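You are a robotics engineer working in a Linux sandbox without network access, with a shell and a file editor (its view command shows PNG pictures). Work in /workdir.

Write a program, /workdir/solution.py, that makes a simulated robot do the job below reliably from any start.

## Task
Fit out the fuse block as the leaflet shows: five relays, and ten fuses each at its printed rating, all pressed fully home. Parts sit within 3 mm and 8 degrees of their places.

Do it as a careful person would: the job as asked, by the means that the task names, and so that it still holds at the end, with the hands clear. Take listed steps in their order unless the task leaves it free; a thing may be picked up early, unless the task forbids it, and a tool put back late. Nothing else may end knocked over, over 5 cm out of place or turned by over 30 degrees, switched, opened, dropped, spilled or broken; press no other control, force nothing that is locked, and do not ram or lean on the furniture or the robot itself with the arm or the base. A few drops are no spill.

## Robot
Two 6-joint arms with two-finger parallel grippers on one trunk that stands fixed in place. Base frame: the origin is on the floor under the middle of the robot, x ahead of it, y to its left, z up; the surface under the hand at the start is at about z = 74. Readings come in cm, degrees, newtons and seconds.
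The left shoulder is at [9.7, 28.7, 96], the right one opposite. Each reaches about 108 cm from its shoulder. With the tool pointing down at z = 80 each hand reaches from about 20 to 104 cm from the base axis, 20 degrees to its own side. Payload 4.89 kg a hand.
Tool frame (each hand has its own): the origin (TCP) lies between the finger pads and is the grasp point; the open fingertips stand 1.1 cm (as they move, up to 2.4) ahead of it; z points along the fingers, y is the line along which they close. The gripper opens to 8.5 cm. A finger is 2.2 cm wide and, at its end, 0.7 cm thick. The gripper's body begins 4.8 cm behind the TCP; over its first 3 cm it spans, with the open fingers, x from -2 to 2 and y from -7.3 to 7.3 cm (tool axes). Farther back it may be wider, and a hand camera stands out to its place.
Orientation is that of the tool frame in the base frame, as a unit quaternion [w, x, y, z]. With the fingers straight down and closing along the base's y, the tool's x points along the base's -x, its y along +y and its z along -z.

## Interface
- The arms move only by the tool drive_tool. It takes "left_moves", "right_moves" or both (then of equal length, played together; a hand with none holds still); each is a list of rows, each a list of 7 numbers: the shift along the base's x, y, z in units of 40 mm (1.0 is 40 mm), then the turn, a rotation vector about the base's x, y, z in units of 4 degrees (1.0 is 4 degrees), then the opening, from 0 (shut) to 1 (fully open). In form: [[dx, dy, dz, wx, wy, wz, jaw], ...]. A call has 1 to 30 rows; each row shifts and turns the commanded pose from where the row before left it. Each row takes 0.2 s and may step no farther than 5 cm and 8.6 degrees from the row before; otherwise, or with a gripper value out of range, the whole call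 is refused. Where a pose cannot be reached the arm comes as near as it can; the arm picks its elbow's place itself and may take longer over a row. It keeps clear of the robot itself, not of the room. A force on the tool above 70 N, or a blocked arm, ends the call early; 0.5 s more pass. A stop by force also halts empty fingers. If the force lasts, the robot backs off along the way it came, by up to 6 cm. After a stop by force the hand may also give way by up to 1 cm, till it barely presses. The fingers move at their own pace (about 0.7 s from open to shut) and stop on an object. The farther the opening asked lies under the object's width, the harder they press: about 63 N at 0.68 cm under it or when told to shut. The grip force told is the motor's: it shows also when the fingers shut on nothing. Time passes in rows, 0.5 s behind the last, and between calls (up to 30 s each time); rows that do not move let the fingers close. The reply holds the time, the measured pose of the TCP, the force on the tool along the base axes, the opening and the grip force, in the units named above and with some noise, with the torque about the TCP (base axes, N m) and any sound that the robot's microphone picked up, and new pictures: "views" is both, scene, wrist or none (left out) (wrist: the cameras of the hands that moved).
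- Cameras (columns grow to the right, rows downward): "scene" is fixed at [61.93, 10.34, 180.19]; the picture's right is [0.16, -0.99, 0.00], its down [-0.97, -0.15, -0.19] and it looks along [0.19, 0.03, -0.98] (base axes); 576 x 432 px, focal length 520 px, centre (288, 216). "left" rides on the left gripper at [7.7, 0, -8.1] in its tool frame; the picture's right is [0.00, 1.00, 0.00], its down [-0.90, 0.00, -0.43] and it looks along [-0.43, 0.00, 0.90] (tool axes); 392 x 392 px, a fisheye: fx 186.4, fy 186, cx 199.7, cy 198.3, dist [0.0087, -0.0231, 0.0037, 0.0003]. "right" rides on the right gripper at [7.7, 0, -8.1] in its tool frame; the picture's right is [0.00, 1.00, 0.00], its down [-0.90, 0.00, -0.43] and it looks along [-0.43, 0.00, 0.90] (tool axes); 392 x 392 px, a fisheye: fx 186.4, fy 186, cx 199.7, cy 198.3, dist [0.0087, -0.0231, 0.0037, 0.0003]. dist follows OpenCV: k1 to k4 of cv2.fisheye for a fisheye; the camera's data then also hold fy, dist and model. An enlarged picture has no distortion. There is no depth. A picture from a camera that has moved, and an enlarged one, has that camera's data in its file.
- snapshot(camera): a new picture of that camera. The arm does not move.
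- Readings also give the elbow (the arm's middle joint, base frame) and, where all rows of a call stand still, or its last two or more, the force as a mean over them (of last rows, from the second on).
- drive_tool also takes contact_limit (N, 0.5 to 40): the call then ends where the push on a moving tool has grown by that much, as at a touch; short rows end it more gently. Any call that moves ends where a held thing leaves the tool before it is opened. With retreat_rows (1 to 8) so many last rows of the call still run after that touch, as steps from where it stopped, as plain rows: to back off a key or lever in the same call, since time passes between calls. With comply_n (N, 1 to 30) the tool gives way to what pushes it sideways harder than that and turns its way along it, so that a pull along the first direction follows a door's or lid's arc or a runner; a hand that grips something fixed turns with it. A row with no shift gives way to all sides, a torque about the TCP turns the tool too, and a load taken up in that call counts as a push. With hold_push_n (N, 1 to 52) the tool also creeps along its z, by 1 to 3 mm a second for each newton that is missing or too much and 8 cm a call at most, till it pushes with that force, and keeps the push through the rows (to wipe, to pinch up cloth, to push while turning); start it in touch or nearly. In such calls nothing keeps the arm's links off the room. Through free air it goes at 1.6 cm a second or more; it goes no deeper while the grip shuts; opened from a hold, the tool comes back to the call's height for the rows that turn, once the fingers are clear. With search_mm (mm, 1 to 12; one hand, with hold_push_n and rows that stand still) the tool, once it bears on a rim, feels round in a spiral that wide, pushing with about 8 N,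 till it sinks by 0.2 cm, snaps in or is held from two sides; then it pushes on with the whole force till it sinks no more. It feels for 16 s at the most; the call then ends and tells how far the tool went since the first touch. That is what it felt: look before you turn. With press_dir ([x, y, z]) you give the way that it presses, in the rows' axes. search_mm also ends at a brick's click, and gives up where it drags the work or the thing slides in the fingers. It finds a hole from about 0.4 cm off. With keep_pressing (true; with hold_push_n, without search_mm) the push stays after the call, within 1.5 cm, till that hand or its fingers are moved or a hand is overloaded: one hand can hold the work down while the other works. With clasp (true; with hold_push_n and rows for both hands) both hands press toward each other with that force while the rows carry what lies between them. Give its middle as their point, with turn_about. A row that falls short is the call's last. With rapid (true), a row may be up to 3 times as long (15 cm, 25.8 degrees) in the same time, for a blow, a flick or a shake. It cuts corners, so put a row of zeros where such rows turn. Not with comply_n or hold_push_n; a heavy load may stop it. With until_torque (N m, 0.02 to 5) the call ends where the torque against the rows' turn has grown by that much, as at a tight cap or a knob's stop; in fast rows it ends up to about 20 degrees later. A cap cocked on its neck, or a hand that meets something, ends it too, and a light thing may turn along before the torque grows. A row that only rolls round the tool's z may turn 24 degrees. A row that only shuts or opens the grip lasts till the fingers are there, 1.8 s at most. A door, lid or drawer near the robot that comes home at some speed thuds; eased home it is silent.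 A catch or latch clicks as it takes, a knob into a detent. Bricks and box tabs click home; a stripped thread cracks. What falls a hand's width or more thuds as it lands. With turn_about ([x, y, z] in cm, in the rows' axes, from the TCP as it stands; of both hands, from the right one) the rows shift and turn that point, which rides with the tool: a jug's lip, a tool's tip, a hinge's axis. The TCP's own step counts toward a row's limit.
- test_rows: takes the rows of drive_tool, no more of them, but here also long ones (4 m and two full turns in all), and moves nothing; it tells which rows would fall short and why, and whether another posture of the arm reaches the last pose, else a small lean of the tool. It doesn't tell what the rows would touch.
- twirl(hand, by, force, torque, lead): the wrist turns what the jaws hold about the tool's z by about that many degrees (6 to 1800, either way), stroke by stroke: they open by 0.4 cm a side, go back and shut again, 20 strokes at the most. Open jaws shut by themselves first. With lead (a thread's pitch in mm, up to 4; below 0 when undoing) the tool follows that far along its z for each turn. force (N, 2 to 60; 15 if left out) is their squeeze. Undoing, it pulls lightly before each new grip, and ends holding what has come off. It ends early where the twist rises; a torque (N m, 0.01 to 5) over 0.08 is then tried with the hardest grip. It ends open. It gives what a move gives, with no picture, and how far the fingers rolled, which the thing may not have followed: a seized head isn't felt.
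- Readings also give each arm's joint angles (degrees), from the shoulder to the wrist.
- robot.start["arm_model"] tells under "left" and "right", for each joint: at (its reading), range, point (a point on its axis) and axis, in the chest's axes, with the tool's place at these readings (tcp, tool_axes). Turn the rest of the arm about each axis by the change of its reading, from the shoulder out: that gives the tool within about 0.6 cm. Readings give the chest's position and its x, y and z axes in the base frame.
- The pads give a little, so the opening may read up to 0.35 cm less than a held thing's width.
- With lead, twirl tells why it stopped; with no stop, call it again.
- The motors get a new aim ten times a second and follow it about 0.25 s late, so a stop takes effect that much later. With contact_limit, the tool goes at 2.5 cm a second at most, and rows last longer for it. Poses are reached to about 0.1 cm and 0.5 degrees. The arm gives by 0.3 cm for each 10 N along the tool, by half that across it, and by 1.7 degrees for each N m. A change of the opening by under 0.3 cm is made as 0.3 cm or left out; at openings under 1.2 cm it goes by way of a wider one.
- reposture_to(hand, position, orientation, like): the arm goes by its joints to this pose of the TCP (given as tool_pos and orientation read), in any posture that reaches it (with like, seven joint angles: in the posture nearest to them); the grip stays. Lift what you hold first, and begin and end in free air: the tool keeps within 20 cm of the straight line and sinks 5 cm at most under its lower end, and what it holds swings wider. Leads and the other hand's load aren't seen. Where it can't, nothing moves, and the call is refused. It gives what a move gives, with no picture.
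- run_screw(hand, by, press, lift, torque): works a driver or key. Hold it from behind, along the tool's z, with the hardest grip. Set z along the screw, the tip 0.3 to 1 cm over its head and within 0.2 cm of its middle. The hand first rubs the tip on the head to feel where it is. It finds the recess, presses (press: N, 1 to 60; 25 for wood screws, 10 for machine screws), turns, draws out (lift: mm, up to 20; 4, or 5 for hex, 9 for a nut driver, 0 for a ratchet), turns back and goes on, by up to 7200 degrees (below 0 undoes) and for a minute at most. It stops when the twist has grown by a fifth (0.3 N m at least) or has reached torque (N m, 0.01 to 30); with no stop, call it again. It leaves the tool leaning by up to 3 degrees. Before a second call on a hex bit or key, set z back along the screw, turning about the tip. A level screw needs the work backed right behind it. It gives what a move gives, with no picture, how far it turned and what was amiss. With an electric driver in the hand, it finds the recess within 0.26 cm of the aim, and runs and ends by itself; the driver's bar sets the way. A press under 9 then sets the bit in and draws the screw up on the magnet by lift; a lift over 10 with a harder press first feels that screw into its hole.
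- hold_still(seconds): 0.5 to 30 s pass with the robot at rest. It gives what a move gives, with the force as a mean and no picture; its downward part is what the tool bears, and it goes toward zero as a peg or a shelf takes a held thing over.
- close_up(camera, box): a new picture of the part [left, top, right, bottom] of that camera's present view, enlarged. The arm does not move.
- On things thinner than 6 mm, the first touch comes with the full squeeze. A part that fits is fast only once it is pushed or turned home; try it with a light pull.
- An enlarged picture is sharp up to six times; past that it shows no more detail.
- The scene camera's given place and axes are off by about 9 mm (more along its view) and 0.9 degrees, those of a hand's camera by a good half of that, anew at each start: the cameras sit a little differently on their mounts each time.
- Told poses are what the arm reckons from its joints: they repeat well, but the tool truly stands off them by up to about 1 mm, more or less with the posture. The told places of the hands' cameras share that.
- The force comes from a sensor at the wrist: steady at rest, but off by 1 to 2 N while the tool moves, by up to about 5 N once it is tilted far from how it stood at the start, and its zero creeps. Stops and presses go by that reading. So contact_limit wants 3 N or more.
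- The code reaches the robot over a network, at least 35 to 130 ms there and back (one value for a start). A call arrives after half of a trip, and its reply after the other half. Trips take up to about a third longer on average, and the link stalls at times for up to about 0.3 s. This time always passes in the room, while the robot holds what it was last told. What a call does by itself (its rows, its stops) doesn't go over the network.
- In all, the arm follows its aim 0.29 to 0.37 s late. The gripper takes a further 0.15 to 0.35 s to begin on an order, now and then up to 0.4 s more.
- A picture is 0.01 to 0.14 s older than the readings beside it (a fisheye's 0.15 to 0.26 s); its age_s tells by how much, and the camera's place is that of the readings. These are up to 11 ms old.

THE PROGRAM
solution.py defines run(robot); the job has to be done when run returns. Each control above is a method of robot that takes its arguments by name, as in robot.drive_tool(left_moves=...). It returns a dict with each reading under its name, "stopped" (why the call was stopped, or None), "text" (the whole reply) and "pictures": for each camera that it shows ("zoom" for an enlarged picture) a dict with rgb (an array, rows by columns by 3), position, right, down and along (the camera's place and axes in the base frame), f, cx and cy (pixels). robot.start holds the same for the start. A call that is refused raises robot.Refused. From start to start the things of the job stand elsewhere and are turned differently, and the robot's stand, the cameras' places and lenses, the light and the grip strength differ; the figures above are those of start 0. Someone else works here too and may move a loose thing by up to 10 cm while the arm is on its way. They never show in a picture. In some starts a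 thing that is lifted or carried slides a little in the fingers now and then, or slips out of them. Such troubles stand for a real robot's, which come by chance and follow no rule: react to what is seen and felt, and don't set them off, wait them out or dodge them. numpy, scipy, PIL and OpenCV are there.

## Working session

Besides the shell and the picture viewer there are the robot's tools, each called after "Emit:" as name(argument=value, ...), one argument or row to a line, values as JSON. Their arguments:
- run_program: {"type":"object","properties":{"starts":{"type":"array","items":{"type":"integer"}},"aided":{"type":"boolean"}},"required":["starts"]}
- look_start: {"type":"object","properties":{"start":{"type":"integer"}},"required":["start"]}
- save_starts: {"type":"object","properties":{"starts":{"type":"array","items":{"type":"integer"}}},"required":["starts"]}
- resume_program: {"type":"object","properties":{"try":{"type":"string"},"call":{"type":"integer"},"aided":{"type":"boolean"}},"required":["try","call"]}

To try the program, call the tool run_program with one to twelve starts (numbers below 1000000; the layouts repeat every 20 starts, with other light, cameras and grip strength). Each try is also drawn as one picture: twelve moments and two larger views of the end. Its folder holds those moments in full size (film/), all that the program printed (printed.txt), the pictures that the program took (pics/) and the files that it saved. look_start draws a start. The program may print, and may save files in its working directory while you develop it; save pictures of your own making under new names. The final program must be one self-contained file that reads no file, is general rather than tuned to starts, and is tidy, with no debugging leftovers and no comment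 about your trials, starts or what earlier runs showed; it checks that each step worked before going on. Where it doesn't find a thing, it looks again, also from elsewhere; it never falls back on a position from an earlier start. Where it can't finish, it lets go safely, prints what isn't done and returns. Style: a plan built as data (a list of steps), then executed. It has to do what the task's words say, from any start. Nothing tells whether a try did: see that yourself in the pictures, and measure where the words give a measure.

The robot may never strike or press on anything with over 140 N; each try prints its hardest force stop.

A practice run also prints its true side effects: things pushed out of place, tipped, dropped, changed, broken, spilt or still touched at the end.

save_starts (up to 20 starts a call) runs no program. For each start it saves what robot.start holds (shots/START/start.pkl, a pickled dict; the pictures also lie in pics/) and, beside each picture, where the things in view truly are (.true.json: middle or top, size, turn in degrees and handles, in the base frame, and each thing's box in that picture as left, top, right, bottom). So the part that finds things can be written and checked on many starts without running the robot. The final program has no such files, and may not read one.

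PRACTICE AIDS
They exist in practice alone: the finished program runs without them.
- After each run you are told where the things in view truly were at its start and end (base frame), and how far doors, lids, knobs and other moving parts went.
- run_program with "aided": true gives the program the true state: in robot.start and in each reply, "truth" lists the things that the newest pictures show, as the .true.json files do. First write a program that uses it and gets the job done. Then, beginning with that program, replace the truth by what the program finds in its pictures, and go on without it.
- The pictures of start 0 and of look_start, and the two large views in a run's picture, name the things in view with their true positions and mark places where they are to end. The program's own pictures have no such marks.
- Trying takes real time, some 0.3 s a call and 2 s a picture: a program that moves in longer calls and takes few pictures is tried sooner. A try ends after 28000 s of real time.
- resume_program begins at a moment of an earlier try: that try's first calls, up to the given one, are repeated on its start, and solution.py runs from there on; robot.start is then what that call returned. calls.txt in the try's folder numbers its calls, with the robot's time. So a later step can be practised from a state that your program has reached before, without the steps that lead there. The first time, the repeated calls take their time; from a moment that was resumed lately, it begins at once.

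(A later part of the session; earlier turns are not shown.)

```bash
cd /workdir; sed -n 1120,1600p final.py
```

```text
        unlike_wood, blinds = -2 * looks(flat, hand.wood)["wood"], self.fixture_boxes()
        for radius, yaws in ((15, range(-24, 25, 4)), (4, range(-6, 7, 2)), (1.5, (-1, 0, 1))):
            _, leaflet = search(flat, LEAFLET_FOOT, turned(leaflet, yaws), radius, unlike_wood, blinds=blinds)[0]
        leaflet, agreement = fit_pose(view, LEAFLET, leaflet, (1.0, 1.5, 0.1, 0.1, 2, 2), reach=0.8, frame=leaflet)
        return level(leaflet), agreement

    def overviews(self, hand):
        """Pictures from high above the block, each from another place."""
        for across, lean in ((0, 0.15), (12, 0.3), (-12, 0.3), (0, 0.5)):
            self.look_from(hand, apply(self.block, (4, across, 0)), 38, unit((lean, 0, -1)))
            yield hand.overview()

    def place_block(self, side):
        for view in self.overviews(self.hands[side]):
            flat = view.square_on(self.block, (16, 24), 0.2)
            score, block = search(flat, BLOCK_OUTLINE, turned(self.block, range(-8, 9, 2)), 6, darkness(flat))[0]
            if score > 0.8:
                self.block = level(fit_pose(view, BLOCK_OUTLINE, block, (0.5, 0.5, 0.3, 0.3, 0.3, 1.5), reach=0.5)[0])
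                return
        raise Trouble("the fuse block isn't where it first seemed to be")

    def find_leaflet(self, side):
        """Finds where the leaflet's board stands behind the block, since the hands have to keep off it."""
        hand = self.hands[side]
        for view in self.overviews(hand):
            self.learn_wood(hand, view)
            leaflet, agreement = self.locate_leaflet(hand, view)
            if agreement > 0.6:
                self.leaflet = inv(self.block) @ leaflet
                return
        if self.leaflet is None:
            raise Trouble("the leaflet isn't to be seen")

    def spot_rack(self, rack, hand, view, frame):
        """The pose at which a rack fits a wide picture best, anywhere round a frame."""
        flat, blinds = view.square_on(frame, 32, 0.25), self.fixture_boxes() + self.leaflet_boxes()
        unlike_wood = -looks(flat, hand.wood)["wood"]
        return search(flat, RACK_SHAPES[rack], turned(frame, range(-90, 90, 3)), 20, unlike_wood, blinds=blinds)[0][1]

    def find_rack(self, rack, side):
        """Finds a rack on a hand's side of the block: roughly from high up, then by its holes from near by."""
        hand, shape = self.hands[side], RACK_SHAPES[rack]
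        for x, y in ((-4, 26), (-14, 36), (10, 36), (-14, 14)):
            frame = self.block @ pose(p=(x, y if side == "left" else -y, RACK_HEIGHT - BLOCK_HEIGHT))
            self.look_from(hand, frame[:3, 3], 38)
            T = self.spot_rack(rack, hand, hand.overview(), frame)
            self.look_from(hand, T[:3, 3], 26)
            T, agreement = fit_rack(hand.close_up(T[:3, 3], 11), shape, T)
            if agreement > 0.4:
                self.racks[rack] = inv(self.block) @ T
                return
        raise Trouble(f"the {rack} isn't to be seen")

    def calibrate(self, side):
        """Looks at the block from several sides, to learn how the camera truly sits on the hand."""
        hand, sightings = self.hands[side], []
        self.take_turn(hand)
        for angles, y in CALIBRATION_VIEWS * 2:
            point = apply(self.block, (0, y, 0))
            tools, _ = self.viewpoints(hand, point, 21)
            wanted = hand_turn(unit((point - hand.arm.base) * (1, 1, 0)), *angles)
            unlike = 3 - np.einsum("nij,ij->n", tools[:, :3, :3], wanted)
            self.go_to_cheapest(hand, tools, unlike + np.linspace(0, 0.01, len(tools)))
            view = hand.close_up(point, 8.6)
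            guesses = [T for rise in np.arange(-2.4, 2.5, 0.4) for T in turned(shifted(self.block, rise * EZ), (-1.5, 0, 1.5))]
            _, block = search(view.square_on(self.block, (9, 17), 0.08), self.block_shape, guesses, 2.4)[0]
            for reach in (0.25, 0.12):
                block, score = fit_pose(view, self.block_shape, block, (0.5, 0.5, 0.8, 1, 1, 1), (), reach, pose(p=point))
            if score < 0.72:
                continue
            if abs(y) == 7 and len(self.block_shape.edges) < len(BLOCK.edges) + 400:
                self.block_shape = self.block_shape.printed(learn_print(view, block, (0, y, BLOCK_PRINT_Z), (5.6, 6.6), 300))
            sightings.append((view.T @ inv(hand.correction), inv(view.T) @ block, y))
            if self.solve_mount(hand, sightings) < 0.12 and len(sightings) >= len(CALIBRATION_VIEWS):
                return
        if len(sightings) < 4:
            raise Trouble(f"the {side} camera doesn't make out the block's slots")

    def calibrate_both(self):
        self.calibrate("right")
        block, left = self.block, self.hands["left"]
        self.calibrate("left")
        left.footing, self.block = block @ inv(self.block), block
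        left.aim, left.measured = left.footing @ left.aim, left.footing @ left.measured

    def solve_mount(self, hand, sightings):
        """The camera's offset and the block's pose that agree best with the sightings; returns the misfit (cm)."""
        def block(x):
            return shifted(self.block @ twist((0, 0, 0, 0, 0, x[9])), x[6:9])

        def misses(x):
            rows = []
            for told, seen, y in sightings:
                probes = np.array([(-5, y - 6, 0), (5, y - 6, 0), (-5, y + 6, 0), (5, y + 6, 0)])
                rows.append((apply(inv(told @ twist(x[:6])) @ block(x), probes) - apply(seen, probes)) * (1, 1, 0.6))
            return np.ravel(rows)

        spread = np.array([0.5, 0.5, 0.5, 0.008, 0.008, 0.008, 2, 2, 1, 0.1])
        x = least_squares(lambda x: np.r_[misses(x) / 0.05, x / spread], np.zeros(10), loss="soft_l1", f_scale=2).x
        misfit = np.sqrt(np.mean(misses(x) ** 2))
        hand.correction, self.block = twist(x[:6]), block(x)
        return misfit


# ---------------------------------------------------------------- the loose parts

# Each rack's hand, its places, the kinds that it takes, and the turns that they may have there.
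RACKS = {"holder": ("left", HOLDER_SLOTS, [kind for kind in KINDS if KINDS[kind][0] is FUSE], (0,)),
         "tray": ("right", TRAY_POCKETS, [kind for kind in KINDS if KINDS[kind][0] is not FUSE], range(0, 90, 10))}

# Places to look down on, in the block's frame: round the fixtures, and farther out.
LOOKOUTS = [(x, side * y) for side in (1, -1) for x, y in ((9, 37), (7, 15), (-13, 14), (-13, 37))]
FAR_LOOKOUTS = [(-24, 0), (7, 0)] + [(x, side * y) for side in (1, -1)
                                     for x, y in ((-3, 24), (-25, 24), (-18, 54), (4, 54), (21, 36))]
WORK_AREA = cuboid((-35.5, -63, -BLOCK_HEIGHT), (27, 63, 0.6 - BLOCK_HEIGHT))


def attitudes(tilts, yaws, rolls):
    return [rot(EZ, yaw) @ rot(EX, tilt) @ rot(EZ, roll) for tilt, yaw, roll in itertools.product(tilts, yaws, rolls)]


# The ways in which each shape rests on a level surface, and those in which it may lean on something.
RESTING = {FUSE: attitudes([90], range(0, 360, 10), [0, 90]) + attitudes([0, 180], range(0, 180, 10), [0]),
           CUBE: attitudes([90], range(0, 360, 10), [0]) + attitudes([0], range(0, 90, 10), [0]),
           CAN: attitudes([90], range(0, 360, 10), [0]) + attitudes([0], [0], [0])}
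OVERTURNED = {CUBE: attitudes([180], range(0, 90, 10), [0]), CAN: attitudes([180], [0], [0])}
LEANING = {shape: attitudes(range(18, 170, 18), range(0, 360, 15), rolls)
           for shape, rolls in ((FUSE, (0, 18, 40, 65, 90, -65, -40, -18)), (CUBE, (0, 18, 36, 54, 72)), (CAN, [0]))}

# How far a part's pose may be off, along (cm) and about (degrees) x, y and z.
LOOSE, SQUARE = (0.3, 0.3, 0.3, 7, 7, 7), (0.3, 0.3, 0.06, 1.5, 1.5, 6)
RACKED, SEATED = (0.15, 0.15, 0.05, 2, 2, 4), (0.04, 0.04, 0.3, 1, 1, 2)
POOR_MERIT, FAIR_MERIT, GOOD_MERIT = 1.2, 1.8, 2.15
FULL_MERIT = {FUSE: 3.2, CUBE: 3.3, CAN: 2.7}


class Stock(Bench):
    """Finds the parts and keeps track of them."""

    def loose(self, kind=None):
        return [part for part in self.parts if part.rest != "block" and kind in (None, part.kind)]

    def boxes_near(self, point, skip=None):
        near = [part for part in self.parts if part is not skip and np.linalg.norm(part.middle - point) < 9]
        return [box for part in near for box in part.boxes()]

    def rematch(self, hand, view, part, guesses, radius, spread):
        """The merit and pose with which a known part fits a picture."""
        others = self.boxes_near(part.middle, part)
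        return match(view, hand.wood, part.kind, guesses, radius, spread, self.fixture_boxes(), others)

    def rack_places(self, rack):
        return [self.fixture(rack) @ pose(p=(x, y, 0)) for x, y in RACKS[rack][1]]

    def taken(self, place, skip=None):
        return any(part is not skip and np.linalg.norm(part.T[:3, 3] - place[:3, 3]) < 1.2 for part in self.parts)

    def supports(self, point):
        """The heights of what a part near a point may rest on."""
        boxes = self.fixture_boxes() + [part.boxes()[0] for part in self.parts if part.rest == "block"]
        tops = np.array([box.corners()[:, 2].max() for box in boxes])
        apart = Clutter(self.top, boxes).distance(np.array([np.r_[point[:2], top - 0.1] for top in tops])).diagonal()
        heights = [self.top]
        for top in np.sort(tops[apart < 1.5]):
            if top > heights[-1] + 0.9:
                heights.append(top)
        return heights

    def squared(self, shape, T):
        """Where a part rests, and its pose without the tilt and height that only a picture's errors give it."""
        middle, k = apply(T, shape.middle), np.abs(T[2, :3]).argmax()
        R = swung(T, middle, T[:3, k] * np.sign(T[2, k]), EZ)[:3, :3]
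        if shape is CAN and k < 2:
            R = swung(T, middle, T[:3, 2], unit(T[:3, 2] * (1, 1, 0)))[:3, :3]
        for rack in RACKS:
            for place in self.rack_places(rack):
                if T[2, 2] > 0.99 and np.linalg.norm(T[:3, 3] - place[:3, 3]) < 0.6:
                    return rack, pose(R, (*(middle - R @ shape.middle)[:2], place[2, 3]))
        ideal = shape.resting(R, np.r_[middle[:2], self.top])
        off, angle = gap(ideal @ pose(p=shape.middle), T @ pose(p=shape.middle))
        room, _ = Clutter(self.top, self.fixture_boxes()).room(ideal[None], shape.boxes(np.eye(4)))
        if off < 0.45 and angle < 7 and room[0] > -0.1:
            return "bench", ideal
        return "askew", shifted(T, max(0.0, self.top - apply(T, shape.corners)[:, 2].min()) * EZ)

    def best_match(self, hand, view, guesses, radius, spread):
        """The merit, pose and kind of the part that fits best, from each kind's guessed poses."""
        fixtures = self.fixture_boxes()
        results = [(*match(view, hand.wood, kind, poses, radius, spread, fixtures, self.boxes_near(poses[0][:3, 3])), kind)
                   for kind, poses in guesses]
        return sorted(results, key=lambda result: -result[0])

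    def enter(self, view, merit, T, kind):
        """Notes a part if it fits its picture well, and tells whether it did."""
        if merit > GOOD_MERIT - 0.3 * (kind == "70 A fuse"):
            self.parts.append(Part(kind, *self.squared(KINDS[kind][0], T)[::-1]))
            return True
        return False

    def read_rack(self, rack):
        """Notes anew what stands in a rack."""
        side, _, kinds, yaws = RACKS[rack]
        hand, frame = self.hands[side], self.fixture(rack)
        self.look_from(hand, frame[:3, 3], 26)
        view = hand.close_up(frame[:3, 3], 9.5)
        self.parts = [part for part in self.parts if part.rest != rack]
        for place in sorted(self.rack_places(rack), key=lambda place: np.linalg.norm(place[:3, 3] - view.eye)):
            self.enter(view, *self.best_match(hand, view, [(kind, turned(place, yaws)) for kind in kinds], 0.35, RACKED)[0])

    def identify(self, hand, view, point):
        """Notes the part that a picture shows near a point, however it lies; tells whether there is one."""
        heights = self.supports(point)

        def guesses(kind, turns, middle, levels):
            shape, sight = KINDS[kind][0], middle - view.eye
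            poses = [shape.resting(R, np.r_[middle[:2], height]) for R in turns[shape] for height in levels]
            return kind, [shifted(T, sight * (1, 1, 0) * (apply(T, shape.middle)[2] - middle[2]) / sight[2]) for T in poses]

        results = self.best_match(hand, view, [guesses(kind, RESTING, point, heights) for kind in KINDS], 2.8, LOOSE)
        merit, T, kind = results[0]
        if kind in LABELS and T[2, 2] > 0.9 and not read_label(view, kind, T)[1]:
            results[0] = merit - LABEL_MERIT, T, kind
            results += self.best_match(hand, view, [guesses(other, OVERTURNED, point, heights) for other in LABELS], 2.8, LOOSE)
        if POOR_MERIT < merit < FULL_MERIT[KINDS[kind][0]]:
            for rival, T, kind in results[:2]:
                shape = KINDS[kind][0]
                support = min(heights, key=lambda height: abs(height - apply(T, shape.corners)[:, 2].min()))
                if rival > merit - 0.6:
                    leaning = guesses(kind, LEANING, apply(T, shape.middle), [support])
                    results += self.best_match(hand, view, [leaning], 1.3, LOOSE)
        return self.enter(view, *max(results, key=lambda result: result[0]))

    def examine(self, point):
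        hand = self.nearer_hand(point)
        self.look_from(hand, point, 21)
        return self.identify(hand, hand.close_up(point, 5.8), point)

    def spots(self, hand, view, point):
        """Where a picture shows something that isn't accounted for. Forgets the parts that it shows gone."""
        step, plane = 0.1, pose(p=(*point[:2], self.top + 0.6))
        flat = view.square_on(plane, 22, step)
        shown = flat.free(self.leaflet_boxes(), 8) & flat.cover([apply(self.block, WORK_AREA)])
        bare, maps = shown & flat.free(self.fixture_boxes(), 4), looks(flat, hand.wood)
        strange = (shown & (maps["colour"] > 0)) | (bare & (maps["wood"] < 0))
        for part in self.loose():
            solid = bare & flat.cover([apply(part.T, corners) for corners in part.shape.body])
            if solid.sum() * step ** 2 > 4 and strange[solid].mean() < 0.15:
                self.parts.remove(part)
        strange &= flat.free([box for part in self.parts for box in part.boxes()], 4)
        strange = cv2.morphologyEx(strange.astype(np.uint8), cv2.MORPH_OPEN, np.ones((4, 4), np.uint8))
        strange = cv2.morphologyEx(strange, cv2.MORPH_CLOSE, np.ones((7, 7), np.uint8))
        _, _, stats, middles = cv2.connectedComponentsWithStats(strange)
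        areas = stats[1:, cv2.CC_STAT_AREA] * step ** 2
        return list(flat.on_plane(middles[1:], plane[:3, 3])[(areas > 0.5) & (areas < 45)])

    def scan(self, point):
        """Looks over the bench round a place, and notes the parts that lie there."""
        hand, point = self.nearer_hand(point), np.r_[point[:2], self.top]
        self.look_from(hand, point, 37)
        view, barren = hand.close_up(point, 18), []
        for _ in range(14):
            spots = [spot for spot in self.spots(hand, view, point) if all(np.linalg.norm(spot - old) > 1.0 for old in barren)]
            if not spots:
                return
            spot = min(spots, key=lambda spot: np.linalg.norm(spot - point))
            barren.append(spot)
            with contextlib.suppress(Trouble):
                if self.examine(spot):
                    barren.pop()

    def nearer_hand(self, point):
        """The hand on that side of the block; near the middle, the one that is at work."""
        across = point[1] - self.block[1, 3]
        return self.working if abs(across) < 4 else self.hands["left" if across > 0 else "right"]


# ---------------------------------------------------------------- choosing grips and resting places

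# The ways to pinch each shape: the axis to close along, the width, the height of the middle of the pads' patch, and a cost.
PINCHES = {FUSE: [(EY, 0.89, 2.03, 0), (EX, 2.92, 2.03, 1.5), (EX, 2.92, 1.2, 3), (EX, 2.92, 0.5, 6), (EZ, 3.43, 0.44, 8)],
           CUBE: [(EX, 2.8, 1.5, 0), (EY, 2.8, 1.5, 0), (EZ, 3.7, 0.75, 3)],
           CAN: [(rot(EZ, yaw) @ EX, 2.92, 1.75, 0) for yaw in range(0, 180, 15)] + [(EZ, 4.3, 1.05, 3)]}
SINKS = {0.9: 0.0, 0.6: 0.6, 0.34: 1.5, 0.1: 3.0, 0.01: 5.0}
MARGINS = (1.3, 0.9, 0.55)
HOVER = 4.0
MOVE_COST = 3.0

# The most that the tool may lean (degrees) at each kind of place, and the lean that costs one point.
LEANS = {"pick": (62, 30), "block": (36, 12), "holder": (50, 22), "tray": (50, 25), "bench": (62, 30)}

Transfer = collections.namedtuple("Transfer", "hand width opening tool grip target rest")


def pad_point(R, sink, width):
    """The middle of the pad's level cross-section at a height over its lowest corner, in the tool's frame."""
    sine, cosine = abs(R[2, 0]) + 1e-9, abs(R[2, 2])
    across = min(PAD_HALF_WIDTH, sink / sine / 2)
    return np.array([np.copysign(PAD_HALF_WIDTH - across, -R[2, 0]), 0, fingertip(width) - (sink - across * sine) / cosine])


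def grasps(T, axis, width, height):
    """Tool poses for one pinch of a part at T, the same in the frame of the part as the fingers set it, and their costs."""
    patch, closing = apply(T, height * EZ), T[:3, :3] @ axis
    if abs(closing[2]) < 0.2:
        T, closing = swung(T, patch, closing, unit(closing * (1, 1, 0))), unit(closing * (1, 1, 0))
    tools, costs = [], []
    for y, lean in itertools.product((closing, -closing), range(-60, 61, 5)):
        z = rot(y, lean) @ unit(y * y[2] - EZ)
        R = np.c_[np.cross(y, z), y, z]
        for sink, cost in SINKS.items():
            tools.append(pose(R, patch - R @ pad_point(R, sink, width)))
            costs.append(cost + 2 * max(0.0, -R[2, 0]))
    return np.array(tools), inv(T) @ np.array(tools), np.array(costs)


def posture_cost(arm, tools, rest):
    """How awkward each tool pose is for the arm (infinite if out of reach), and the joint angles."""
    most, usual = LEANS[rest]
    lean = np.degrees(np.arccos(np.clip(-tools[:, 2, 2], -1, 1)))
    q, spare = arm.ik(tools)
    lifted, spare_lifted = arm.ik(pose(p=(HOVER + 1.5) * EZ) @ tools)
    spare, bend = np.minimum(spare, spare_lifted), np.minimum(q[:, 2], lifted[:, 2])
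    cost = (lean / usual) ** 2 + np.maximum(0, 30 - bend) / 6 + np.maximum(0, 14 - spare) / 4
    return np.where((lean < most) & (spare > 4) & (bend > 15), cost, np.inf), q


def crowding_cost(clutter, arm, tools, boxes):
    """How tight it is round the hand at each tool pose; infinite where it doesn't fit."""
    _, room, low = clutter.admits(arm, tools, boxes)
    cost, fits = np.full(len(tools), np.inf), (room > 0.05) & (low > 0.05)
    if fits.any():
        _, beside, _ = clutter.admits(arm, pose(p=0.4 * EZ) @ tools[fits], boxes)
        cost[fits] = np.where(beside > 0, 0.2 / (room[fits] + 0.1) + 1.2 / (np.abs(beside) + 0.1), np.inf)
    return cost


class Planner(Stock):
    """Works out how to bring a part to its seat: at once, or after standing it up, or after laying it down in the open."""

    def __init__(self, robot):
        super().__init__(robot)
        self.mishaps = []

    def shunning_cost(self, tools):
        """Grows with each mishap at a tool pose much like these, so that another way is tried."""
        cost = np.zeros(len(tools))
        for T in self.mishaps:
            alike = np.einsum("nij,ij->n", tools[:, :3, :3], T[:3, :3]) > 1 + 2 * np.cos(np.radians(25))
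            cost += 3 * (alike & (np.linalg.norm(tools[:, :3, 3] - T[:3, 3], axis=1) < 2))
        return cost

    def picks(self, hand, part, T):
        """The grasps that this hand can make, as arrays: width, opening, tool pose, grip, joint angles, cost."""
        clutter, found = self.clutter(hand, [part]), []
        for axis, width, height, price in PINCHES[part.shape]:
            rise = abs(T[2, :3] @ axis)
            if rise > (0.6 if part.rest == "askew" and T is part.T else 0.2):
                continue
            tools, grips, costs = grasps(T, axis, width, height)
            awkward, q = posture_cost(hand.arm, tools, "pick")
            usable = np.isfinite(awkward)
            if usable.any():
                tight = np.array([crowding_cost(clutter, hand.arm, tools[usable], gripper_boxes(width + margin, width))
                                  + 1 / (margin / 2 + 0.1) for margin in MARGINS])
                costs = price + 4 * rise + costs[usable] + awkward[usable] + tight.min(0) + self.shunning_cost(tools[usable])
                openings = width + np.array(MARGINS)[tight.argmin(0)]
                columns = np.full(len(costs), width), openings, tools[usable], grips[usable], q[usable], costs
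                found.append([column[np.isfinite(costs)] for column in columns])
        return [np.concatenate(column) for column in zip(*found)]

    def transfers(self, part, T, targets, like=None):
        """Ways to bring a part from T to the targets (pose, kind of place, cost), the best first and one per target."""
        found, places = [], np.array([target[0] for target in targets])
        for hand in self.hands.values() if like is None else [like.hand]:
            picks = self.picks(hand, part, T) if targets else []
            if not picks or not len(picks[0]):
                continue
            widths, openings, tools, grips, q, costs = picks
            if like is not None:
                costs = costs + [min(2.0, gap(tool, like.tool)[1] / 10) for tool in tools]
            rests = np.array([target[1] for target in targets])
            i, j = np.nonzero(grips[:, :3, 2] @ places[:, 2, :3].T < -0.45)
            ends = places[j] @ grips[i]
            total = costs[i] + np.array([target[2] for target in targets])[j] + self.shunning_cost(ends)
            for rest in set(rests[j]):
                these = rests[j] == rest
                awkward, q_end = posture_cost(hand.arm, ends[these], rest)
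                total[these] += awkward + 0.004 * np.abs(q_end - q[i[these]]).max(1)
            order, clutter, fitting = np.argsort(total)[:np.isfinite(total).sum()], self.clutter(hand, [part]), 0
            for first in range(0, min(len(order), 6000), 600):
                batch = order[first:first + 600]
                for width in set(widths[i[batch]]):
                    these = batch[widths[i[batch]] == width]
                    total[these] += crowding_cost(clutter, hand.arm, ends[these], gripper_boxes(width + MARGINS[-1], width))
                for k in batch[np.isfinite(total[batch])]:
                    transfer = Transfer(hand, widths[i[k]], openings[i[k]], tools[i[k]], grips[i[k]], *targets[j[k]][:2])
                    found.append((total[k] + (hand is not self.working), j[k], transfer))
                    fitting += 1
                if fitting > 100:
                    break
        best = {}
        for cost, j, transfer in sorted(found, key=lambda entry: entry[0]):
            best.setdefault(j, (cost, transfer))
        return list(best.values())

    def open_spots(self, part, T):
        """Places on the bench in front of the fixtures with nothing else near, and what it costs to carry a part there."""
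        points = apply(self.block, [(x, y, -BLOCK_HEIGHT) for x in (-14, -19, -24, -29) for y in range(-35, 36, 7)])
        boxes = self.fixture_boxes() + [box for other in self.parts if other is not part for box in other.boxes()]
        clear = Clutter(self.top, boxes).distance(points).min(1)
        near_edge = apply(inv(self.block), points)[:, 0] < -26
        costs = np.linalg.norm(points - T[:3, 3], axis=1) / 15 + np.maximum(0, 9 - clear) / 2 + near_edge
        return [(points[k], costs[k]) for k in np.argsort(costs) if clear[k] > 5][:10]

    def targets(self, part, T, seat, moves):
        """Where a part may go when so many moves are left."""
        shape = part.shape
        if moves == 1:
            return [(place, "block", 0) for place in turned(seat, (0, 180) if shape is FUSE else (0,))]
        if moves == 3:
            turns = attitudes([90], range(0, 360, 15), range(0, 360, 180 if shape is FUSE else 90))
            return [(shape.resting(R, point), "bench", cost) for point, cost in self.open_spots(part, T) for R in turns]
        rack = {FUSE: "holder", CAN: "tray"}.get(shape)
        yaws = range(0, 360, 180 if shape is FUSE else 15)
        free = [place for place in self.rack_places(rack) if not self.taken(place, part)] if rack else []
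        targets = [(target, rack, 0) for place in free for target in turned(place, yaws)]
        if shape is not FUSE:
            targets += [(shape.resting(rot(EZ, yaw), point), "bench", cost + 8 * (shape is CAN))
                        for point, cost in self.open_spots(part, T) for yaw in yaws]
        return targets

    def way(self, part, T, seat, moves):
        """The cost and the first transfer of a way to the seat in just so many moves, or None."""
        for cost, transfer in self.transfers(part, T, self.targets(part, T, seat, moves))[:6]:
            rest = self.way(part, transfer.target, seat, moves - 1) if moves > 1 else (0,)
            if rest is not None:
                return cost + rest[0], transfer
        return None

    def touch(self, part, shift):
        """A hand, and the tool pose in which its shut fingertips bear on top of a part and have room for a shift."""
        body = apply(part.T, np.concatenate(part.shape.body))
        top = np.r_[(body.max(0) + body.min(0))[:2] / 2, body[:, 2].max()]
        turns = [rot(EZ, yaw) @ rot(EY, lean) @ DOWN for yaw in range(0, 360, 15) for lean in range(-35, 36, 7)]
        tools, found = np.array([pose(R, top - R @ pad_point(R, 0.01, 0)) for R in turns]), []
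        for hand in self.hands.values():
            clutter, swing = self.clutter(hand, [part]), np.abs(hand.arm.ik(tools)[0] - hand.joints).max(1)
            cost = self.shunning_cost(tools) + (hand is not self.working) + 0.01 * swing
            for ends in (tools, pose(p=shift) @ tools):
                cost += posture_cost(hand.arm, ends, "block")[0] + crowding_cost(clutter, hand.arm, ends, gripper_boxes(0))
            found.append((cost.min(), hand, tools[cost.argmin()]))
        cost, hand, tool = min(found, key=lambda entry: entry[0])
        if not np.isfinite(cost):
            raise Trouble(f"the fingertips can't get at the {part.kind}")
        return hand, tool

    def way_out(self, part):
        """The level shift that takes a part clear of all that is round it, and toward the bench before the fixtures."""
        shifts = np.array([rot(EZ, yaw) @ EX for yaw in range(0, 360, 15)]) * 5.0
        ways = apply(part.T, part.shape.corners[::4]) + shifts[:, None, None] * np.array([0.2, 0.5, 1])[:, None, None]
        clear = np.minimum(self.clutter(self.working, [part]).distance(ways).min((2, 3)), 4.0)
        ends = apply(inv(self.block), part.middle + shifts)
        astray = np.hypot(ends[:, 0] + 15, np.abs(ends[:, 1]) - 20)
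        return shifts[((clear + 10 * np.minimum(clear, 0)).sum(1) - 0.3 * astray).argmax()]

    def next_transfer(self, part, seat):
        """The cost of the best way to the seat and its first transfer; None if there is no way."""
        fewest, ways = 1 if part.upright else 3 if part.rest == "askew" else 2, []
        for moves in [*range(fewest, 4), *range(fewest - 1, 1, -1)]:
            way = self.way(part, part.T, seat, moves)
            if way is not None:
                ways.append((way[0] + MOVE_COST * moves, way[1]))
            if ways and min(cost for cost, _ in ways) < (MOVE_COST + 7) * (moves + 1):
                break
        return min(ways, key=lambda way: way[0], default=None)


# ---------------------------------------------------------------- taking parts up and setting them down

# The hardest push (N), and how far (cm) each step of it gives way to a newton from the side.
MOST_PUSH, GIVE = 56.0, 0.012
```

```bash
cd /workdir; sed -n 1600,2068p final.py
```

```text
MOST_PUSH, GIVE = 56.0, 0.012

# Heights (cm) over its place: under these a part rests in it, or has its pins in the block's slots, or is home.
RESTING_HEIGHT = {"holder": 0.85, "tray": 0.8, "bench": 0.45}
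ENTERED_HEIGHT = {FUSE: 0.82, CUBE: 0.97, CAN: 0.97}
HOME_HEIGHT = 0.17

# Where to try next (cm, in the part's frame) when its pins meet a rim.
FEELERS = [(0, 0), (0, 0.17), (0, 0), (0, -0.17), (0.2, 0), (-0.2, 0), (0, 0.33), (0, -0.33)]

# How far a part's pose in the fingers may be off (cm, degrees): just gripped, in the base's axes; later, in the tool's.
GRIPPED, GRIPPED_ASKEW = (0.15, 0.15, 0.05, 1.2, 1.2, 1.2), (0.2, 0.2, 0.2, 4, 4, 4)
UNMOVED, SLID = (0.03, 0.02, 0.03, 0.2, 0.5, 0.2), (0.4, 0.02, 0.4, 0.2, 6, 0.2)


def follow(view, shape, held, agreement, lead):
    """The pose of a shape in the fingers and how well it fits: the given ones, unless another fits better by a lead."""
    results = [(agreement + lead, agreement, held)]
    if agreement + lead < 0.92:
        middle = apply(held, shape.middle)
        sight = unit((middle - view.eye) * (1, 0, 1))
        flat = view.square_on(pose(view.T[:3, :3] * (1, -1, -1), middle), 4.4, 0.03)
        guesses = [pose(rot(EY, angle), middle + depth * sight) @ pose(p=-middle) @ held
                   for angle in range(-30, 31, 6) for depth in (-0.5, 0, 0.5, 1, 1.5)]
        for _, T in search(flat, shape, guesses, 2.2)[:4]:
            T = shifted(T, (middle - apply(T, shape.middle))[1] * EY)
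            for reach in (0.12, 0.05):
                T, agreement = fit_pose(view, shape, T, SLID, reach=reach)
            results.append((agreement, agreement, T))
    _, agreement, T = max(results, key=lambda result: result[0])
    return T, agreement


class Mover(Planner):
    """Carries out transfers, and checks each move by sight and touch."""

    def relook(self, hand, part):
        """From close above a part: sets its pose right, with a relay's turn from its label."""
        view = hand.close_up(part.middle, 3.6)
        spread = {"askew": LOOSE, "bench": SQUARE}.get(part.rest, RACKED)
        merit, T = self.rematch(hand, view, part, [part.T], 0.5, spread)
        if merit < FAIR_MERIT:
            raise Trouble(f"the {part.kind} is no longer where it was")
        part.rest, part.T = self.squared(part.shape, T)
        if part.upright and part.kind in LABELS:
            part.T, sure = read_label(view, part.kind, part.T)
            if not sure:
                raise Trouble(f"the {part.kind}'s label can't be read")

    def approach(self, part, seat, transfer):
        """Brings a hand over the part, till what it sees there agrees with the transfer; returns the transfer."""
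        for _ in range(4):
            hand, before, over = transfer.hand, part.T, shifted(transfer.tool, HOVER * EZ)
            self.attempted = transfer.tool
            self.take_turn(hand)
            hand.opening = transfer.opening
            self.travel(hand, over)
            hand.settle(over)
            self.relook(hand, part)
            off, angle = gap(before, part.T)
            targets = [(transfer.target, transfer.rest, 0)] if off < 0.8 and angle < 12 else []
            again = self.transfers(part, part.T, targets, transfer)
            way = again[0] if again else self.next_transfer(part, seat)
            if way is None:
                raise Trouble(f"there is no way to grip the {part.kind}")
            last, transfer = transfer, way[1]
            off, angle = gap(last.tool, transfer.tool)
            if transfer.hand is hand and off < 1.5 and angle < 14:
                return transfer
        raise Trouble(f"the {part.kind} looks different each time")

    def take(self, part, transfer):
        hand, near = transfer.hand, shifted(transfer.tool, 0.6 * EZ)
        if abs(hand.width - transfer.opening) > 0.2:
            hand.grip(transfer.opening)
        hand.settle(shifted(transfer.tool, HOVER * EZ))
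        if not hand.line(near, step=0.4, contact_limit=5):
            raise Trouble(f"the fingers met something over the {part.kind}")
        hand.line(transfer.tool, step=0.15, still=1, contact_limit=5)
        if gap(hand.measured, transfer.tool)[0] > 0.3:
            raise Trouble(f"the fingers met something beside the {part.kind}")
        held = inv(hand.measured) @ transfer.tool @ inv(transfer.grip)
        hand.grip(0)
        endwise = abs(held[1, 2]) > 0.9
        pinched = [corners for corners in (part.shape.corners, np.concatenate(part.shape.body))[:1 + endwise]
                   if -0.4 < hand.width - (np.ptp(corners[:, 2]) if endwise else transfer.width) < 0.25]
        if not pinched:
            raise Trouble(f"the fingers didn't close on the {part.kind}")
        middle = (pinched[0].max(0) + pinched[0].min(0)) / 2
        hand.part, hand.held = part, shifted(held, -apply(held, middle)[1] * EY)
        self.parts.remove(part)
        spread = GRIPPED_ASKEW if part.rest == "askew" or endwise else GRIPPED
        seen = self.study_load(hand, spread, self.fixture_boxes() + self.boxes_near(part.middle))
        hand.rise(HOVER)
        self.check_grip(hand)
        if not seen:
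            self.study_load(hand, spread, [])

    def study_load(self, hand, spread, around):
        """Learns how a part sits in the fingers and how it looks there. Tells whether enough of it was in sight."""
        view, shape = hand.load_view(), hand.part.shape
        blinds = [box.moved(inv(hand.measured)) for box in around]
        shown, in_all = (len(shape.seen_edges(hand.held, view.eye, view.hand_boxes + boxes)) for boxes in (blinds, []))
        upright = pose(hand.measured[:3, :3].T, apply(hand.held, shape.middle))
        held, agreement = fit_pose(view, shape, hand.held, spread, blinds, frame=upright)
        if not around:
            held, _ = follow(view, shape, held, agreement, 0.35)
        elif shown < 0.5 * in_all or agreement < 0.45:
            return False
        hand.held, hand.outline = held, traced(view, shape, held, blinds)
        return True

    def check_grip(self, hand):
        if hand.width < 0.4:
            raise Trouble(f"the {hand.part.kind} slipped out of the fingers")

    def locate_load(self, hand):
        """Looks whether the part has slid in the fingers, and if so, to where."""
        self.check_grip(hand)
        view = hand.load_view()
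        held, agreement = follow(view, hand.outline, *fit_pose(view, hand.outline, hand.held, UNMOVED, reach=0.06), 0.06)
        if agreement < 0.55:
            raise Trouble(f"the {hand.part.kind} has slid far in the fingers")
        hand.held = held

    def locate_seat(self, hand, seat):
        """The seat's pose as the hand's camera sees it from here, which takes out the arm's own error."""
        eye = (hand.measured @ hand.mount)[:3, 3]
        view = hand.close_up(seat[:3, 3] + 1.5 * unit((eye - seat[:3, 3]) * (1, 1, 0)), 6.5)
        blinds = [box.moved(hand.measured) for box in hand.load] + [box for part in self.parts for box in part.boxes()]
        for _, block in search(view.square_on(seat, 9, 0.04), self.block_shape, [self.block], 0.4, blinds=blinds):
            block, agreement = fit_pose(view, self.block_shape, block, (0.1, 0.1, 0.15, 0.2, 0.2, 0.3), blinds, 0.1, seat)
            seen = block @ inv(self.block) @ seat
            if agreement > 0.6 and gap(seen, seat)[0] < 0.4:
                return pose(seat[:3, :3], seen[:3, 3])
        return seat

    def lower(self, transfer, depth, feeler):
        """Lowers the part onto its target, offset by a feeler. Returns the target as it was seen, and the height over it."""
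        hand, target, rest = transfer.hand, transfer.target, transfer.rest
        hand.settle(shifted(target, (depth + 1.6) * EZ) @ inv(hand.held))
        self.locate_load(hand)
        place = self.locate_seat(hand, target) if rest == "block" else target
        tool = place @ pose(p=(*feeler, 0)) @ inv(hand.held)
        off, angle = gap(inv(hand.held), transfer.grip)
        _, room, low = self.clutter(hand).admits(hand.arm, [tool], gripper_boxes(hand.width))
        if rest != "bench" and off > 1.2 or angle > 25 or min(room[0], low[0]) < -0.15:
            raise Trouble(f"the {hand.part.kind} sits badly in the fingers")
        hand.settle(shifted(tool, (depth + 0.5) * EZ))
        self.check_grip(hand)
        hand.line(shifted(tool, -0.3 * EZ), step=0.15, still=1, contact_limit=11 if rest == "block" else 3.5)
        self.check_grip(hand)
        return place, hand.measured[2, 3] - tool[2, 3]

    def press(self, hand, floor):
        """Pushes straight down, harder step by step, till there is a snap or the tool is down to a floor. Tells of the snap."""
        idle = hand.force
        while "snap" not in hand.heard and hand.force[2] < MOST_PUSH and hand.measured[2, 3] > floor:
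            step = GIVE * (hand.force - idle) * (1, 1, 0) - 0.4 * EZ
            if hand.aim[2, 3] < hand.measured[2, 3] - 4 or not hand.line(shifted(hand.aim, step), step=0.22, slack=5):
                break
        snapped = "snap" in hand.heard
        hand.line(shifted(hand.aim, hand.measured[:3, 3] - hand.aim[:3, 3]), step=0.8, slack=5)
        return snapped

    def set_in(self, transfer):
        """Brings the part to rest at its target; in the block, presses it in. Returns how far it still stands out."""
        hand, highest = transfer.hand, 0.0
        depth = 0.0 if transfer.rest == "bench" else -hand.part.shape.corners[:, 2].min()
        self.attempted = transfer.target @ transfer.grip
        self.travel(hand, shifted(transfer.target, (depth + 1.6) * EZ) @ inv(hand.held))
        for feeler in FEELERS:
            place, height = self.lower(transfer, depth, feeler)
            highest = max(highest, height)
            if transfer.rest != "block":
                if height < RESTING_HEIGHT[transfer.rest]:
                    return 0.0
            elif height < ENTERED_HEIGHT[hand.part.shape] + 0.15 * (height < highest - 0.2):
                if self.press(hand, hand.measured[2, 3] - height - 0.4):
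                    return 0.0
                self.locate_load(hand)
                proud = (hand.measured @ hand.held)[2, 3] - place[2, 3]
                if proud < max(HOME_HEIGHT, height - 0.2):
                    return max(proud, 0.0)
            hand.rise(depth + 0.5)
        raise Trouble(f"the {hand.part.kind} doesn't go into its place")

    def set_fingertips(self, part, shift):
        """Sets a hand's shut fingertips down on a part, and returns that hand."""
        hand, self.attempted = self.touch(part, shift)
        self.take_turn(hand)
        hand.grip(0)
        self.travel(hand, shifted(self.attempted, 1.5 * EZ))
        hand.settle(shifted(self.attempted, 1.5 * EZ))
        if hand.line(shifted(self.attempted, -1.2 * EZ), step=0.2, contact_limit=4):
            hand.rise(HOVER)
            raise Trouble(f"the fingertips didn't meet the {part.kind}")
        return hand

    def push_home(self, part, seat):
        """Presses on top of a part that stands out of its seat."""
        proud = part.T[2, 3] - seat[2, 3]
        hand = self.set_fingertips(part, -proud * EZ)
        self.press(hand, hand.measured[2, 3] - proud - 0.4)
        hand.rise(HOVER)
        part.T = shifted(part.T, -proud * EZ)

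    def draw_out(self, part):
        """Slides a part that can't be gripped where it lies toward the open bench."""
        shift = self.way_out(part)
        hand = self.set_fingertips(part, shift)
        hand.line(shifted(hand.aim, shift), step=0.4, slack=5, hold_push_n=6, press_dir=[0, 0, -1])
        hand.aim = hand.measured
        hand.rise(HOVER)

    def release(self, hand):
        """Opens as far as there is room, and lifts the hand clear."""
        clutter, hand.part = self.clutter(hand), None
        openings = hand.width + np.array(MARGINS)
        roomy = [wide for wide in openings if clutter.room(hand.measured[None], gripper_boxes(wide, hand.width))[0][0] > 0.15]
        hand.grip(max(roomy, default=openings[-1]))
        hand.rise(HOVER)

    def lay_down(self, hand):
        """Lowers what the hand holds onto the open bench, however it hangs, and lets go."""
        hand.rise(2.5)
        T = hand.measured @ hand.held
        tools = np.array([hand.part.shape.resting(rot(EZ, yaw) @ T[:3, :3], point) @ inv(hand.held)
                          for point, _ in self.open_spots(hand.part, T) for yaw in range(0, 360, 20)])
        awkward, q = posture_cost(hand.arm, tools, "bench")
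        tool = tools[np.argmin(awkward + 0.02 * np.abs(q - hand.joints).max(1))]
        self.travel(hand, shifted(tool, 3.0 * EZ))
        hand.line(shifted(tool, -1.0 * EZ), step=0.2, contact_limit=4)
        self.release(hand)

    def carry_out(self, part, seat, transfer):
        transfer = self.approach(part, seat, transfer)
        self.take(part, transfer)
        proud = self.set_in(transfer)
        part.rest, part.T = transfer.rest, shifted(transfer.target, proud * EZ)
        self.release(transfer.hand)
        self.parts.append(part)
        if proud:
            self.push_home(part, seat)


# ---------------------------------------------------------------- the job

# What the leaflet shows, from left to right.
RELAYS = list(zip(("black relay", "blue relay", "flasher", "grey relay", "black relay"), RELAY_SEATS))
FUSES = list(zip((f"{amperes} A fuse" for amperes in (30, 50, 20, 60, 40, 20, 30, 40, 60, 50)), FUSE_SEATS))

# After so many seconds, the program looks for nothing more and starts no new move.
TIME_LIMIT = 9000

# What makes a step fail: a mishap, or a picture in which there is nothing to fit.
FAILURES = (Trouble, IndexError, ValueError, cv2.error)


class Job(Mover):
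    def __init__(self, robot):
        super().__init__(robot)
        self.attempted = None
        self.lost = collections.Counter()
        self.confirmed = []

    @property
    def late(self):
        return max(hand.clock for hand in self.hands.values()) > TIME_LIMIT

    def seat_pose(self, seat):
        return self.block @ pose(p=(*seat, 0))

    def seated(self, kind, seat):
        """The part that is home in a seat, or None."""
        here = [part for part in self.parts if part.rest == "block" and gap(part.T, self.seat_pose(seat))[0] < 1.5]
        return here[0] if here and here[0].kind == kind else None

    def missing(self):
        return collections.Counter(kind for kind, _ in RELAYS + FUSES) - collections.Counter(part.kind for part in self.parts)

    def survey(self):
        for rack in ("holder", "tray"):
            self.read_rack(rack)
            for x, y in LOOKOUTS:
                if (y > 0) == (rack == "holder"):
                    with contextlib.suppress(*FAILURES):
                        self.scan(apply(self.block, (x, y, 0)))
        self.hunt(self.block[:3, 3])

    def read_seat(self, place):
        """Notes a missing part if it stands in its own seat."""
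        kind, seat = place
        if (self.missing() - self.lost)[kind] and not self.seated(kind, seat):
            part = Part(kind, self.seat_pose(seat), "block")
            proud = self.measure_seated(part, self.seat_pose(seat))
            if proud is not None:
                part.rest = "block" if proud < ENTERED_HEIGHT[part.shape] else "askew"
                self.parts.append(part)

    def searches(self, point):
        """The looks to take for a part last known at a point: round it, then ever farther off, then closely at the fixtures."""
        def away(other):
            return np.linalg.norm((other - point)[:2])

        racks = sorted(RACKS, key=lambda rack: away(self.fixture(rack)[:3, 3]))
        lookouts = sorted(apply(self.block, [(x, y, 0) for x, y in LOOKOUTS + FAR_LOOKOUTS]), key=away)
        tops = sorted((apply(self.fixture(name), (x * deep, y * wide, 1.0))
                       for name, (_, _, (deep, wide), _) in FIXTURE_SIZES.items()
                       for x in np.linspace(-0.65, 0.65, int(deep / 2)) for y in np.linspace(-1, 1, int(wide / 2))), key=away)
        stages = [(self.read_seat, [place for place in RELAYS + FUSES if away(self.seat_pose(place[1])[:3, 3]) < 3]),
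                  (self.read_rack, [rack for rack in racks if away(self.fixture(rack)[:3, 3]) < 10]),
                  (self.scan, [point] + lookouts[:2]), (self.examine, tops[:3]), (self.scan, lookouts[2:]),
                  (self.read_seat, RELAYS + FUSES), (self.read_rack, racks), (self.examine, tops[3:])]
        return [(look, place) for look, places in stages for place in places]

    def hunt(self, point):
        """Looks till all parts are accounted for; those that aren't found count as lost."""
        for look, place in self.searches(point):
            if self.late or not self.missing() - self.lost:
                return
            with contextlib.suppress(*FAILURES):
                look(place)
        self.lost = self.missing()

    def free_hand(self, hand):
        """Gets a hand empty and clear of things, whatever it was doing."""
        if hand.part is not None and hand.width > 0.4:
            with contextlib.suppress(Trouble):
                return self.lay_down(hand)
        if hand.part is not None and hand.width > 0.4:
            hand.line(shifted(hand.aim, -12 * EZ), step=0.3, contact_limit=4)
        hand.part = None
        if hand.opening < hand.width:
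            self.release(hand)
        else:
            hand.rise(2.0)

    def find_again(self, part):
        """Forgets where a part was, and looks for it."""
        if part in self.parts:
            self.parts.remove(part)
        self.hunt(part.middle)

    def recover(self, part):
        """After a move went wrong: frees the hand, and finds out where the part is now."""
        hand = self.working
        self.mishaps.append(self.attempted)
        carried = hand.part is not None
        self.free_hand(hand)
        if carried:
            part.T = hand.measured @ hand.held
        if part.rest != "block":
            self.find_again(part)

    def choose(self, places):
        """The part to move next, its seat and the transfer. Parts on the block come first, then those that stand ready."""
        def stage(part):
            on_block = (np.abs(apply(inv(self.block), part.middle)[:2]) < FIXTURE_SIZES["block"][1]).all()
            return 0 if on_block else 1 if part.upright else 3 if part.rest == "askew" else 2

        def stubborn(part):
            return part.rest not in RACKS and sum(np.linalg.norm(T[:3, 3] - part.middle) < 3.5 for T in self.mishaps) > 3

        for rank, (kind, seat) in itertools.product(range(4), places):
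            parts = [part for part in self.loose(kind) if stage(part) == rank and not stubborn(part)]
            ways = [(self.next_transfer(part, self.seat_pose(seat)), part) for part in parts]
            ways = [(*way, part) for way, part in ways if way is not None]
            if ways:
                cost, transfer, part = min(ways, key=lambda way: way[0])
                return part, self.seat_pose(seat), transfer
        return None

    def fill(self, places):
        """Brings a part of the right kind home in each of the places."""
        for turn in range(3 * len(places) + 12):
            empty = [place for place in places if not self.seated(*place)]
            choice = self.choose(empty)
            stuck = [part for kind, _ in empty for part in self.loose(kind) if part.rest not in RACKS]
            if self.late or choice is None and not stuck:
                return
            part = stuck[turn % len(stuck)] if choice is None else choice[0]
            try:
                if choice is None:
                    self.draw_out(part)
                    self.find_again(part)
                else:
                    self.carry_out(*choice)
            except FAILURES as trouble:
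                print(f"Trying anew: {trouble}")
                self.recover(part)

    def measure_seated(self, part, seat):
        """Looks at a seated part from the side. Returns how far it stands out, or None if it isn't there."""
        hand, sightings = self.nearer_hand(part.middle), []
        for direction in ((0.75, 0, -1), (0.5, 0.35, -1), (0.5, -0.35, -1)):
            self.look_from(hand, part.middle, 19, unit(direction))
            seen = self.locate_seat(hand, pose(part.T[:3, :3], seat[:3, 3]))
            view, guesses = hand.close_up(part.middle, 3.8), [shifted(seen, height * EZ) for height in (0, 0.4, 0.8, 1.2)]
            merit, T = self.rematch(hand, view, part, guesses, 0.1, SEATED)
            sightings.append((merit, T[2, 3] - seen[2, 3]))
            if merit > GOOD_MERIT:
                break
        merit, proud = max(sightings)
        if merit < FAIR_MERIT:
            return None
        part.T[2, 3] = seat[2, 3] + max(0.0, proud)
        return proud

    def inspect(self, places):
        """Checks that each part is home, and pushes one that isn't; if that doesn't help, it counts as loose again."""
        for kind, seat in places:
            part = self.seated(kind, seat)
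            if part is None or part in self.confirmed:
                continue
            proud = self.measure_seated(part, self.seat_pose(seat))
            for _ in range(2):
                if proud is not None and proud > HOME_HEIGHT:
                    with contextlib.suppress(Trouble):
                        self.push_home(part, self.seat_pose(seat))
                    self.mishaps.append(self.attempted)
                    proud = self.measure_seated(part, self.seat_pose(seat))
            if proud is None:
                self.find_again(part)
            elif proud > HOME_HEIGHT + 0.08:
                part.rest = "askew"
            else:
                self.confirmed.append(part)

    def search_again(self):
        """Gives up no part as lost before it has been looked for once more."""
        self.lost.clear()
        self.hunt(self.block[:3, 3])

    def withdraw(self):
        for hand in self.hands.values():
            if hand.part is not None:
                self.free_hand(hand)
        for hand in self.hands.values():
            with contextlib.suppress(Trouble):
                self.park(hand)


def build_plan():
    """The steps in their order; each is the name of one of Job's methods, and its arguments."""
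    get_ready = [("find_block",), ("place_block", "right"), ("find_leaflet", "right"), ("calibrate_both",),
                 ("find_leaflet", "left"), ("find_rack", "holder", "left"), ("find_rack", "tray", "right"), ("survey",)]
    fit_out = [("fill", RELAYS), ("fill", FUSES[:5]), ("fill", FUSES[5:]), ("inspect", RELAYS + FUSES)]
    make_good = [("search_again",), ("fill", RELAYS + FUSES), ("inspect", RELAYS + FUSES)]
    return get_ready + fit_out + 2 * make_good


def run(robot):
    job = Job(robot)
    try:
        for name, *arguments in build_plan():
            for _ in range(3):
                try:
                    getattr(job, name)(*arguments)
                    break
                except Trouble as trouble:
                    print(f"{name}: {trouble}")
            else:
                break
    finally:
        job.withdraw()
    undone = [f"{kind} in place {i + 1}" for row in (RELAYS, FUSES) for i, (kind, seat) in enumerate(row)
              if job.seated(kind, seat) not in job.confirmed]
    print("Not done: " + ", ".join(undone) if undone else "All five relays and ten fuses are home.")
```

```bash
cd /workdir; cat src/ed.py; grep -n "def withdraw" -A 42 src/job.py; sed -n 50,75p src/trial.py
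```

```text
def sub(name,*pairs):
    s=open(name).read()
    for a,b in pairs:
        assert s.count(a)==1,(name,a,s.count(a))
        s=s.replace(a,b)
    open(name,'w').write(s)
def cut(name,start,end,new):
    s=open(name).read(); a=s.index(start); b=s.index(end,a) if end else len(s)
    open(name,'w').write(s[:a]+new+s[b:])
196:    def withdraw(self):
197-        for hand in self.hands.values():
198-            if hand.part is not None:
199-                self.free_hand(hand)
200-        for hand in self.hands.values():
201-            with contextlib.suppress(Trouble):
202-                self.park(hand)
203-
204-
205-def build_plan():
206-    """The steps in their order; each is the name of one of Job's methods, and its arguments."""
207-    get_ready = [("find_block",), ("place_block", "right"), ("find_leaflet", "right"), ("calibrate_both",),
208-                 ("find_leaflet", "left"), ("find_rack", "holder", "left"), ("find_rack", "tray", "right"), ("survey",)]
209-    fit_out = [("fill", RELAYS), ("fill", FUSES[:5]), ("fill", FUSES[5:]), ("inspect", RELAYS + FUSES)]
210-    make_good = [("search_again",), ("fill", RELAYS + FUSES), ("inspect", RELAYS + FUSES)]
211-    return get_ready + fit_out + 2 * make_good
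212-
213-
214-def run(robot):
215-    job = Job(robot)
216-    try:
217-        for name, *arguments in build_plan():
218-            for _ in range(3):
219-                try:
220-                    getattr(job, name)(*arguments)
221-                    break
222-                except Trouble as trouble:
223-                    print(f"{name}: {trouble}")
224-            else:
225-                break
226-    finally:
227-        job.withdraw()
228-    undone = [f"{kind} in place {i + 1}" for row in (RELAYS, FUSES) for i, (kind, seat) in enumerate(row)
229-              if job.seated(kind, seat) not in job.confirmed]
230-    print("Not done: " + ", ".join(undone) if undone else "All five relays and ten fuses are home.")
        if part.rest=='askew' and not getattr(s,'drawn',0)>=2: return None
        return super().next_transfer(part,seat)
    def draw_out(s,part):
        s.drawn=getattr(s,'drawn',0)+1; s.note('info',None,'before',part.kind,r1(apply(inv(s.block),part.middle))); super().draw_out(part)
    def set_in(s,transfer):
        s.count+=transfer.rest=='block'
        if transfer.rest!='block' or s.count%3: return super().set_in(transfer)
        hand=transfer.hand; depth=-hand.part.shape.corners[:,2].min(); s.attempted=transfer.target@transfer.grip
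        s.travel(hand,shifted(transfer.target,(depth+1.6)*EZ)@inv(hand.held)); place,h=s.lower(transfer,depth,(0,0))
        if h>ENTERED_HEIGHT[hand.part.shape]: hand.rise(depth+.5); return super().set_in(transfer)
        s.note('info',None,'LEFT PROUD'); return h if s.count%2 else 0.0
class Probe(Forced):
    def next_transfer(s,part,seat): return Dev.next_transfer(s,part,seat)
    def carry_out(s,part,seat,transfer):
        if transfer.rest=='block' and (part.shape is not FUSE or s.count%4==0):
            s.note('info',None,'EMPTY',part.kind); s.measure_seated(Part(part.kind,seat.copy(),'block'),seat); s.note('info',None,'END')
        super().carry_out(part,seat,transfer)
def trial(robot,steps=None,Dev=Dev):
    rb=Counted(robot); jobs=[]; t0=time.time(); plan=build_plan()[:steps]
    def make(r): j=Dev(r); j.notes=[]; jobs.append(j); return j
    job.Job=make; job.build_plan=lambda:plan
    try: job.run(rb)
    except Exception as e:
        rb.log(traceback.format_exc()[-1200:]); print('FAILED',repr(e)[:200])
    finally:
        j=jobs[0]; print(rb.n,'calls',round(time.time()-t0),'s real',sum(p.rest=='block' for p in j.parts),'seated',open('log.txt').read().count('TROUBLE'),'troubles'); j.dump('end.pkl'); pickle.dump(j.notes,open('notes.pkl','wb'))
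```

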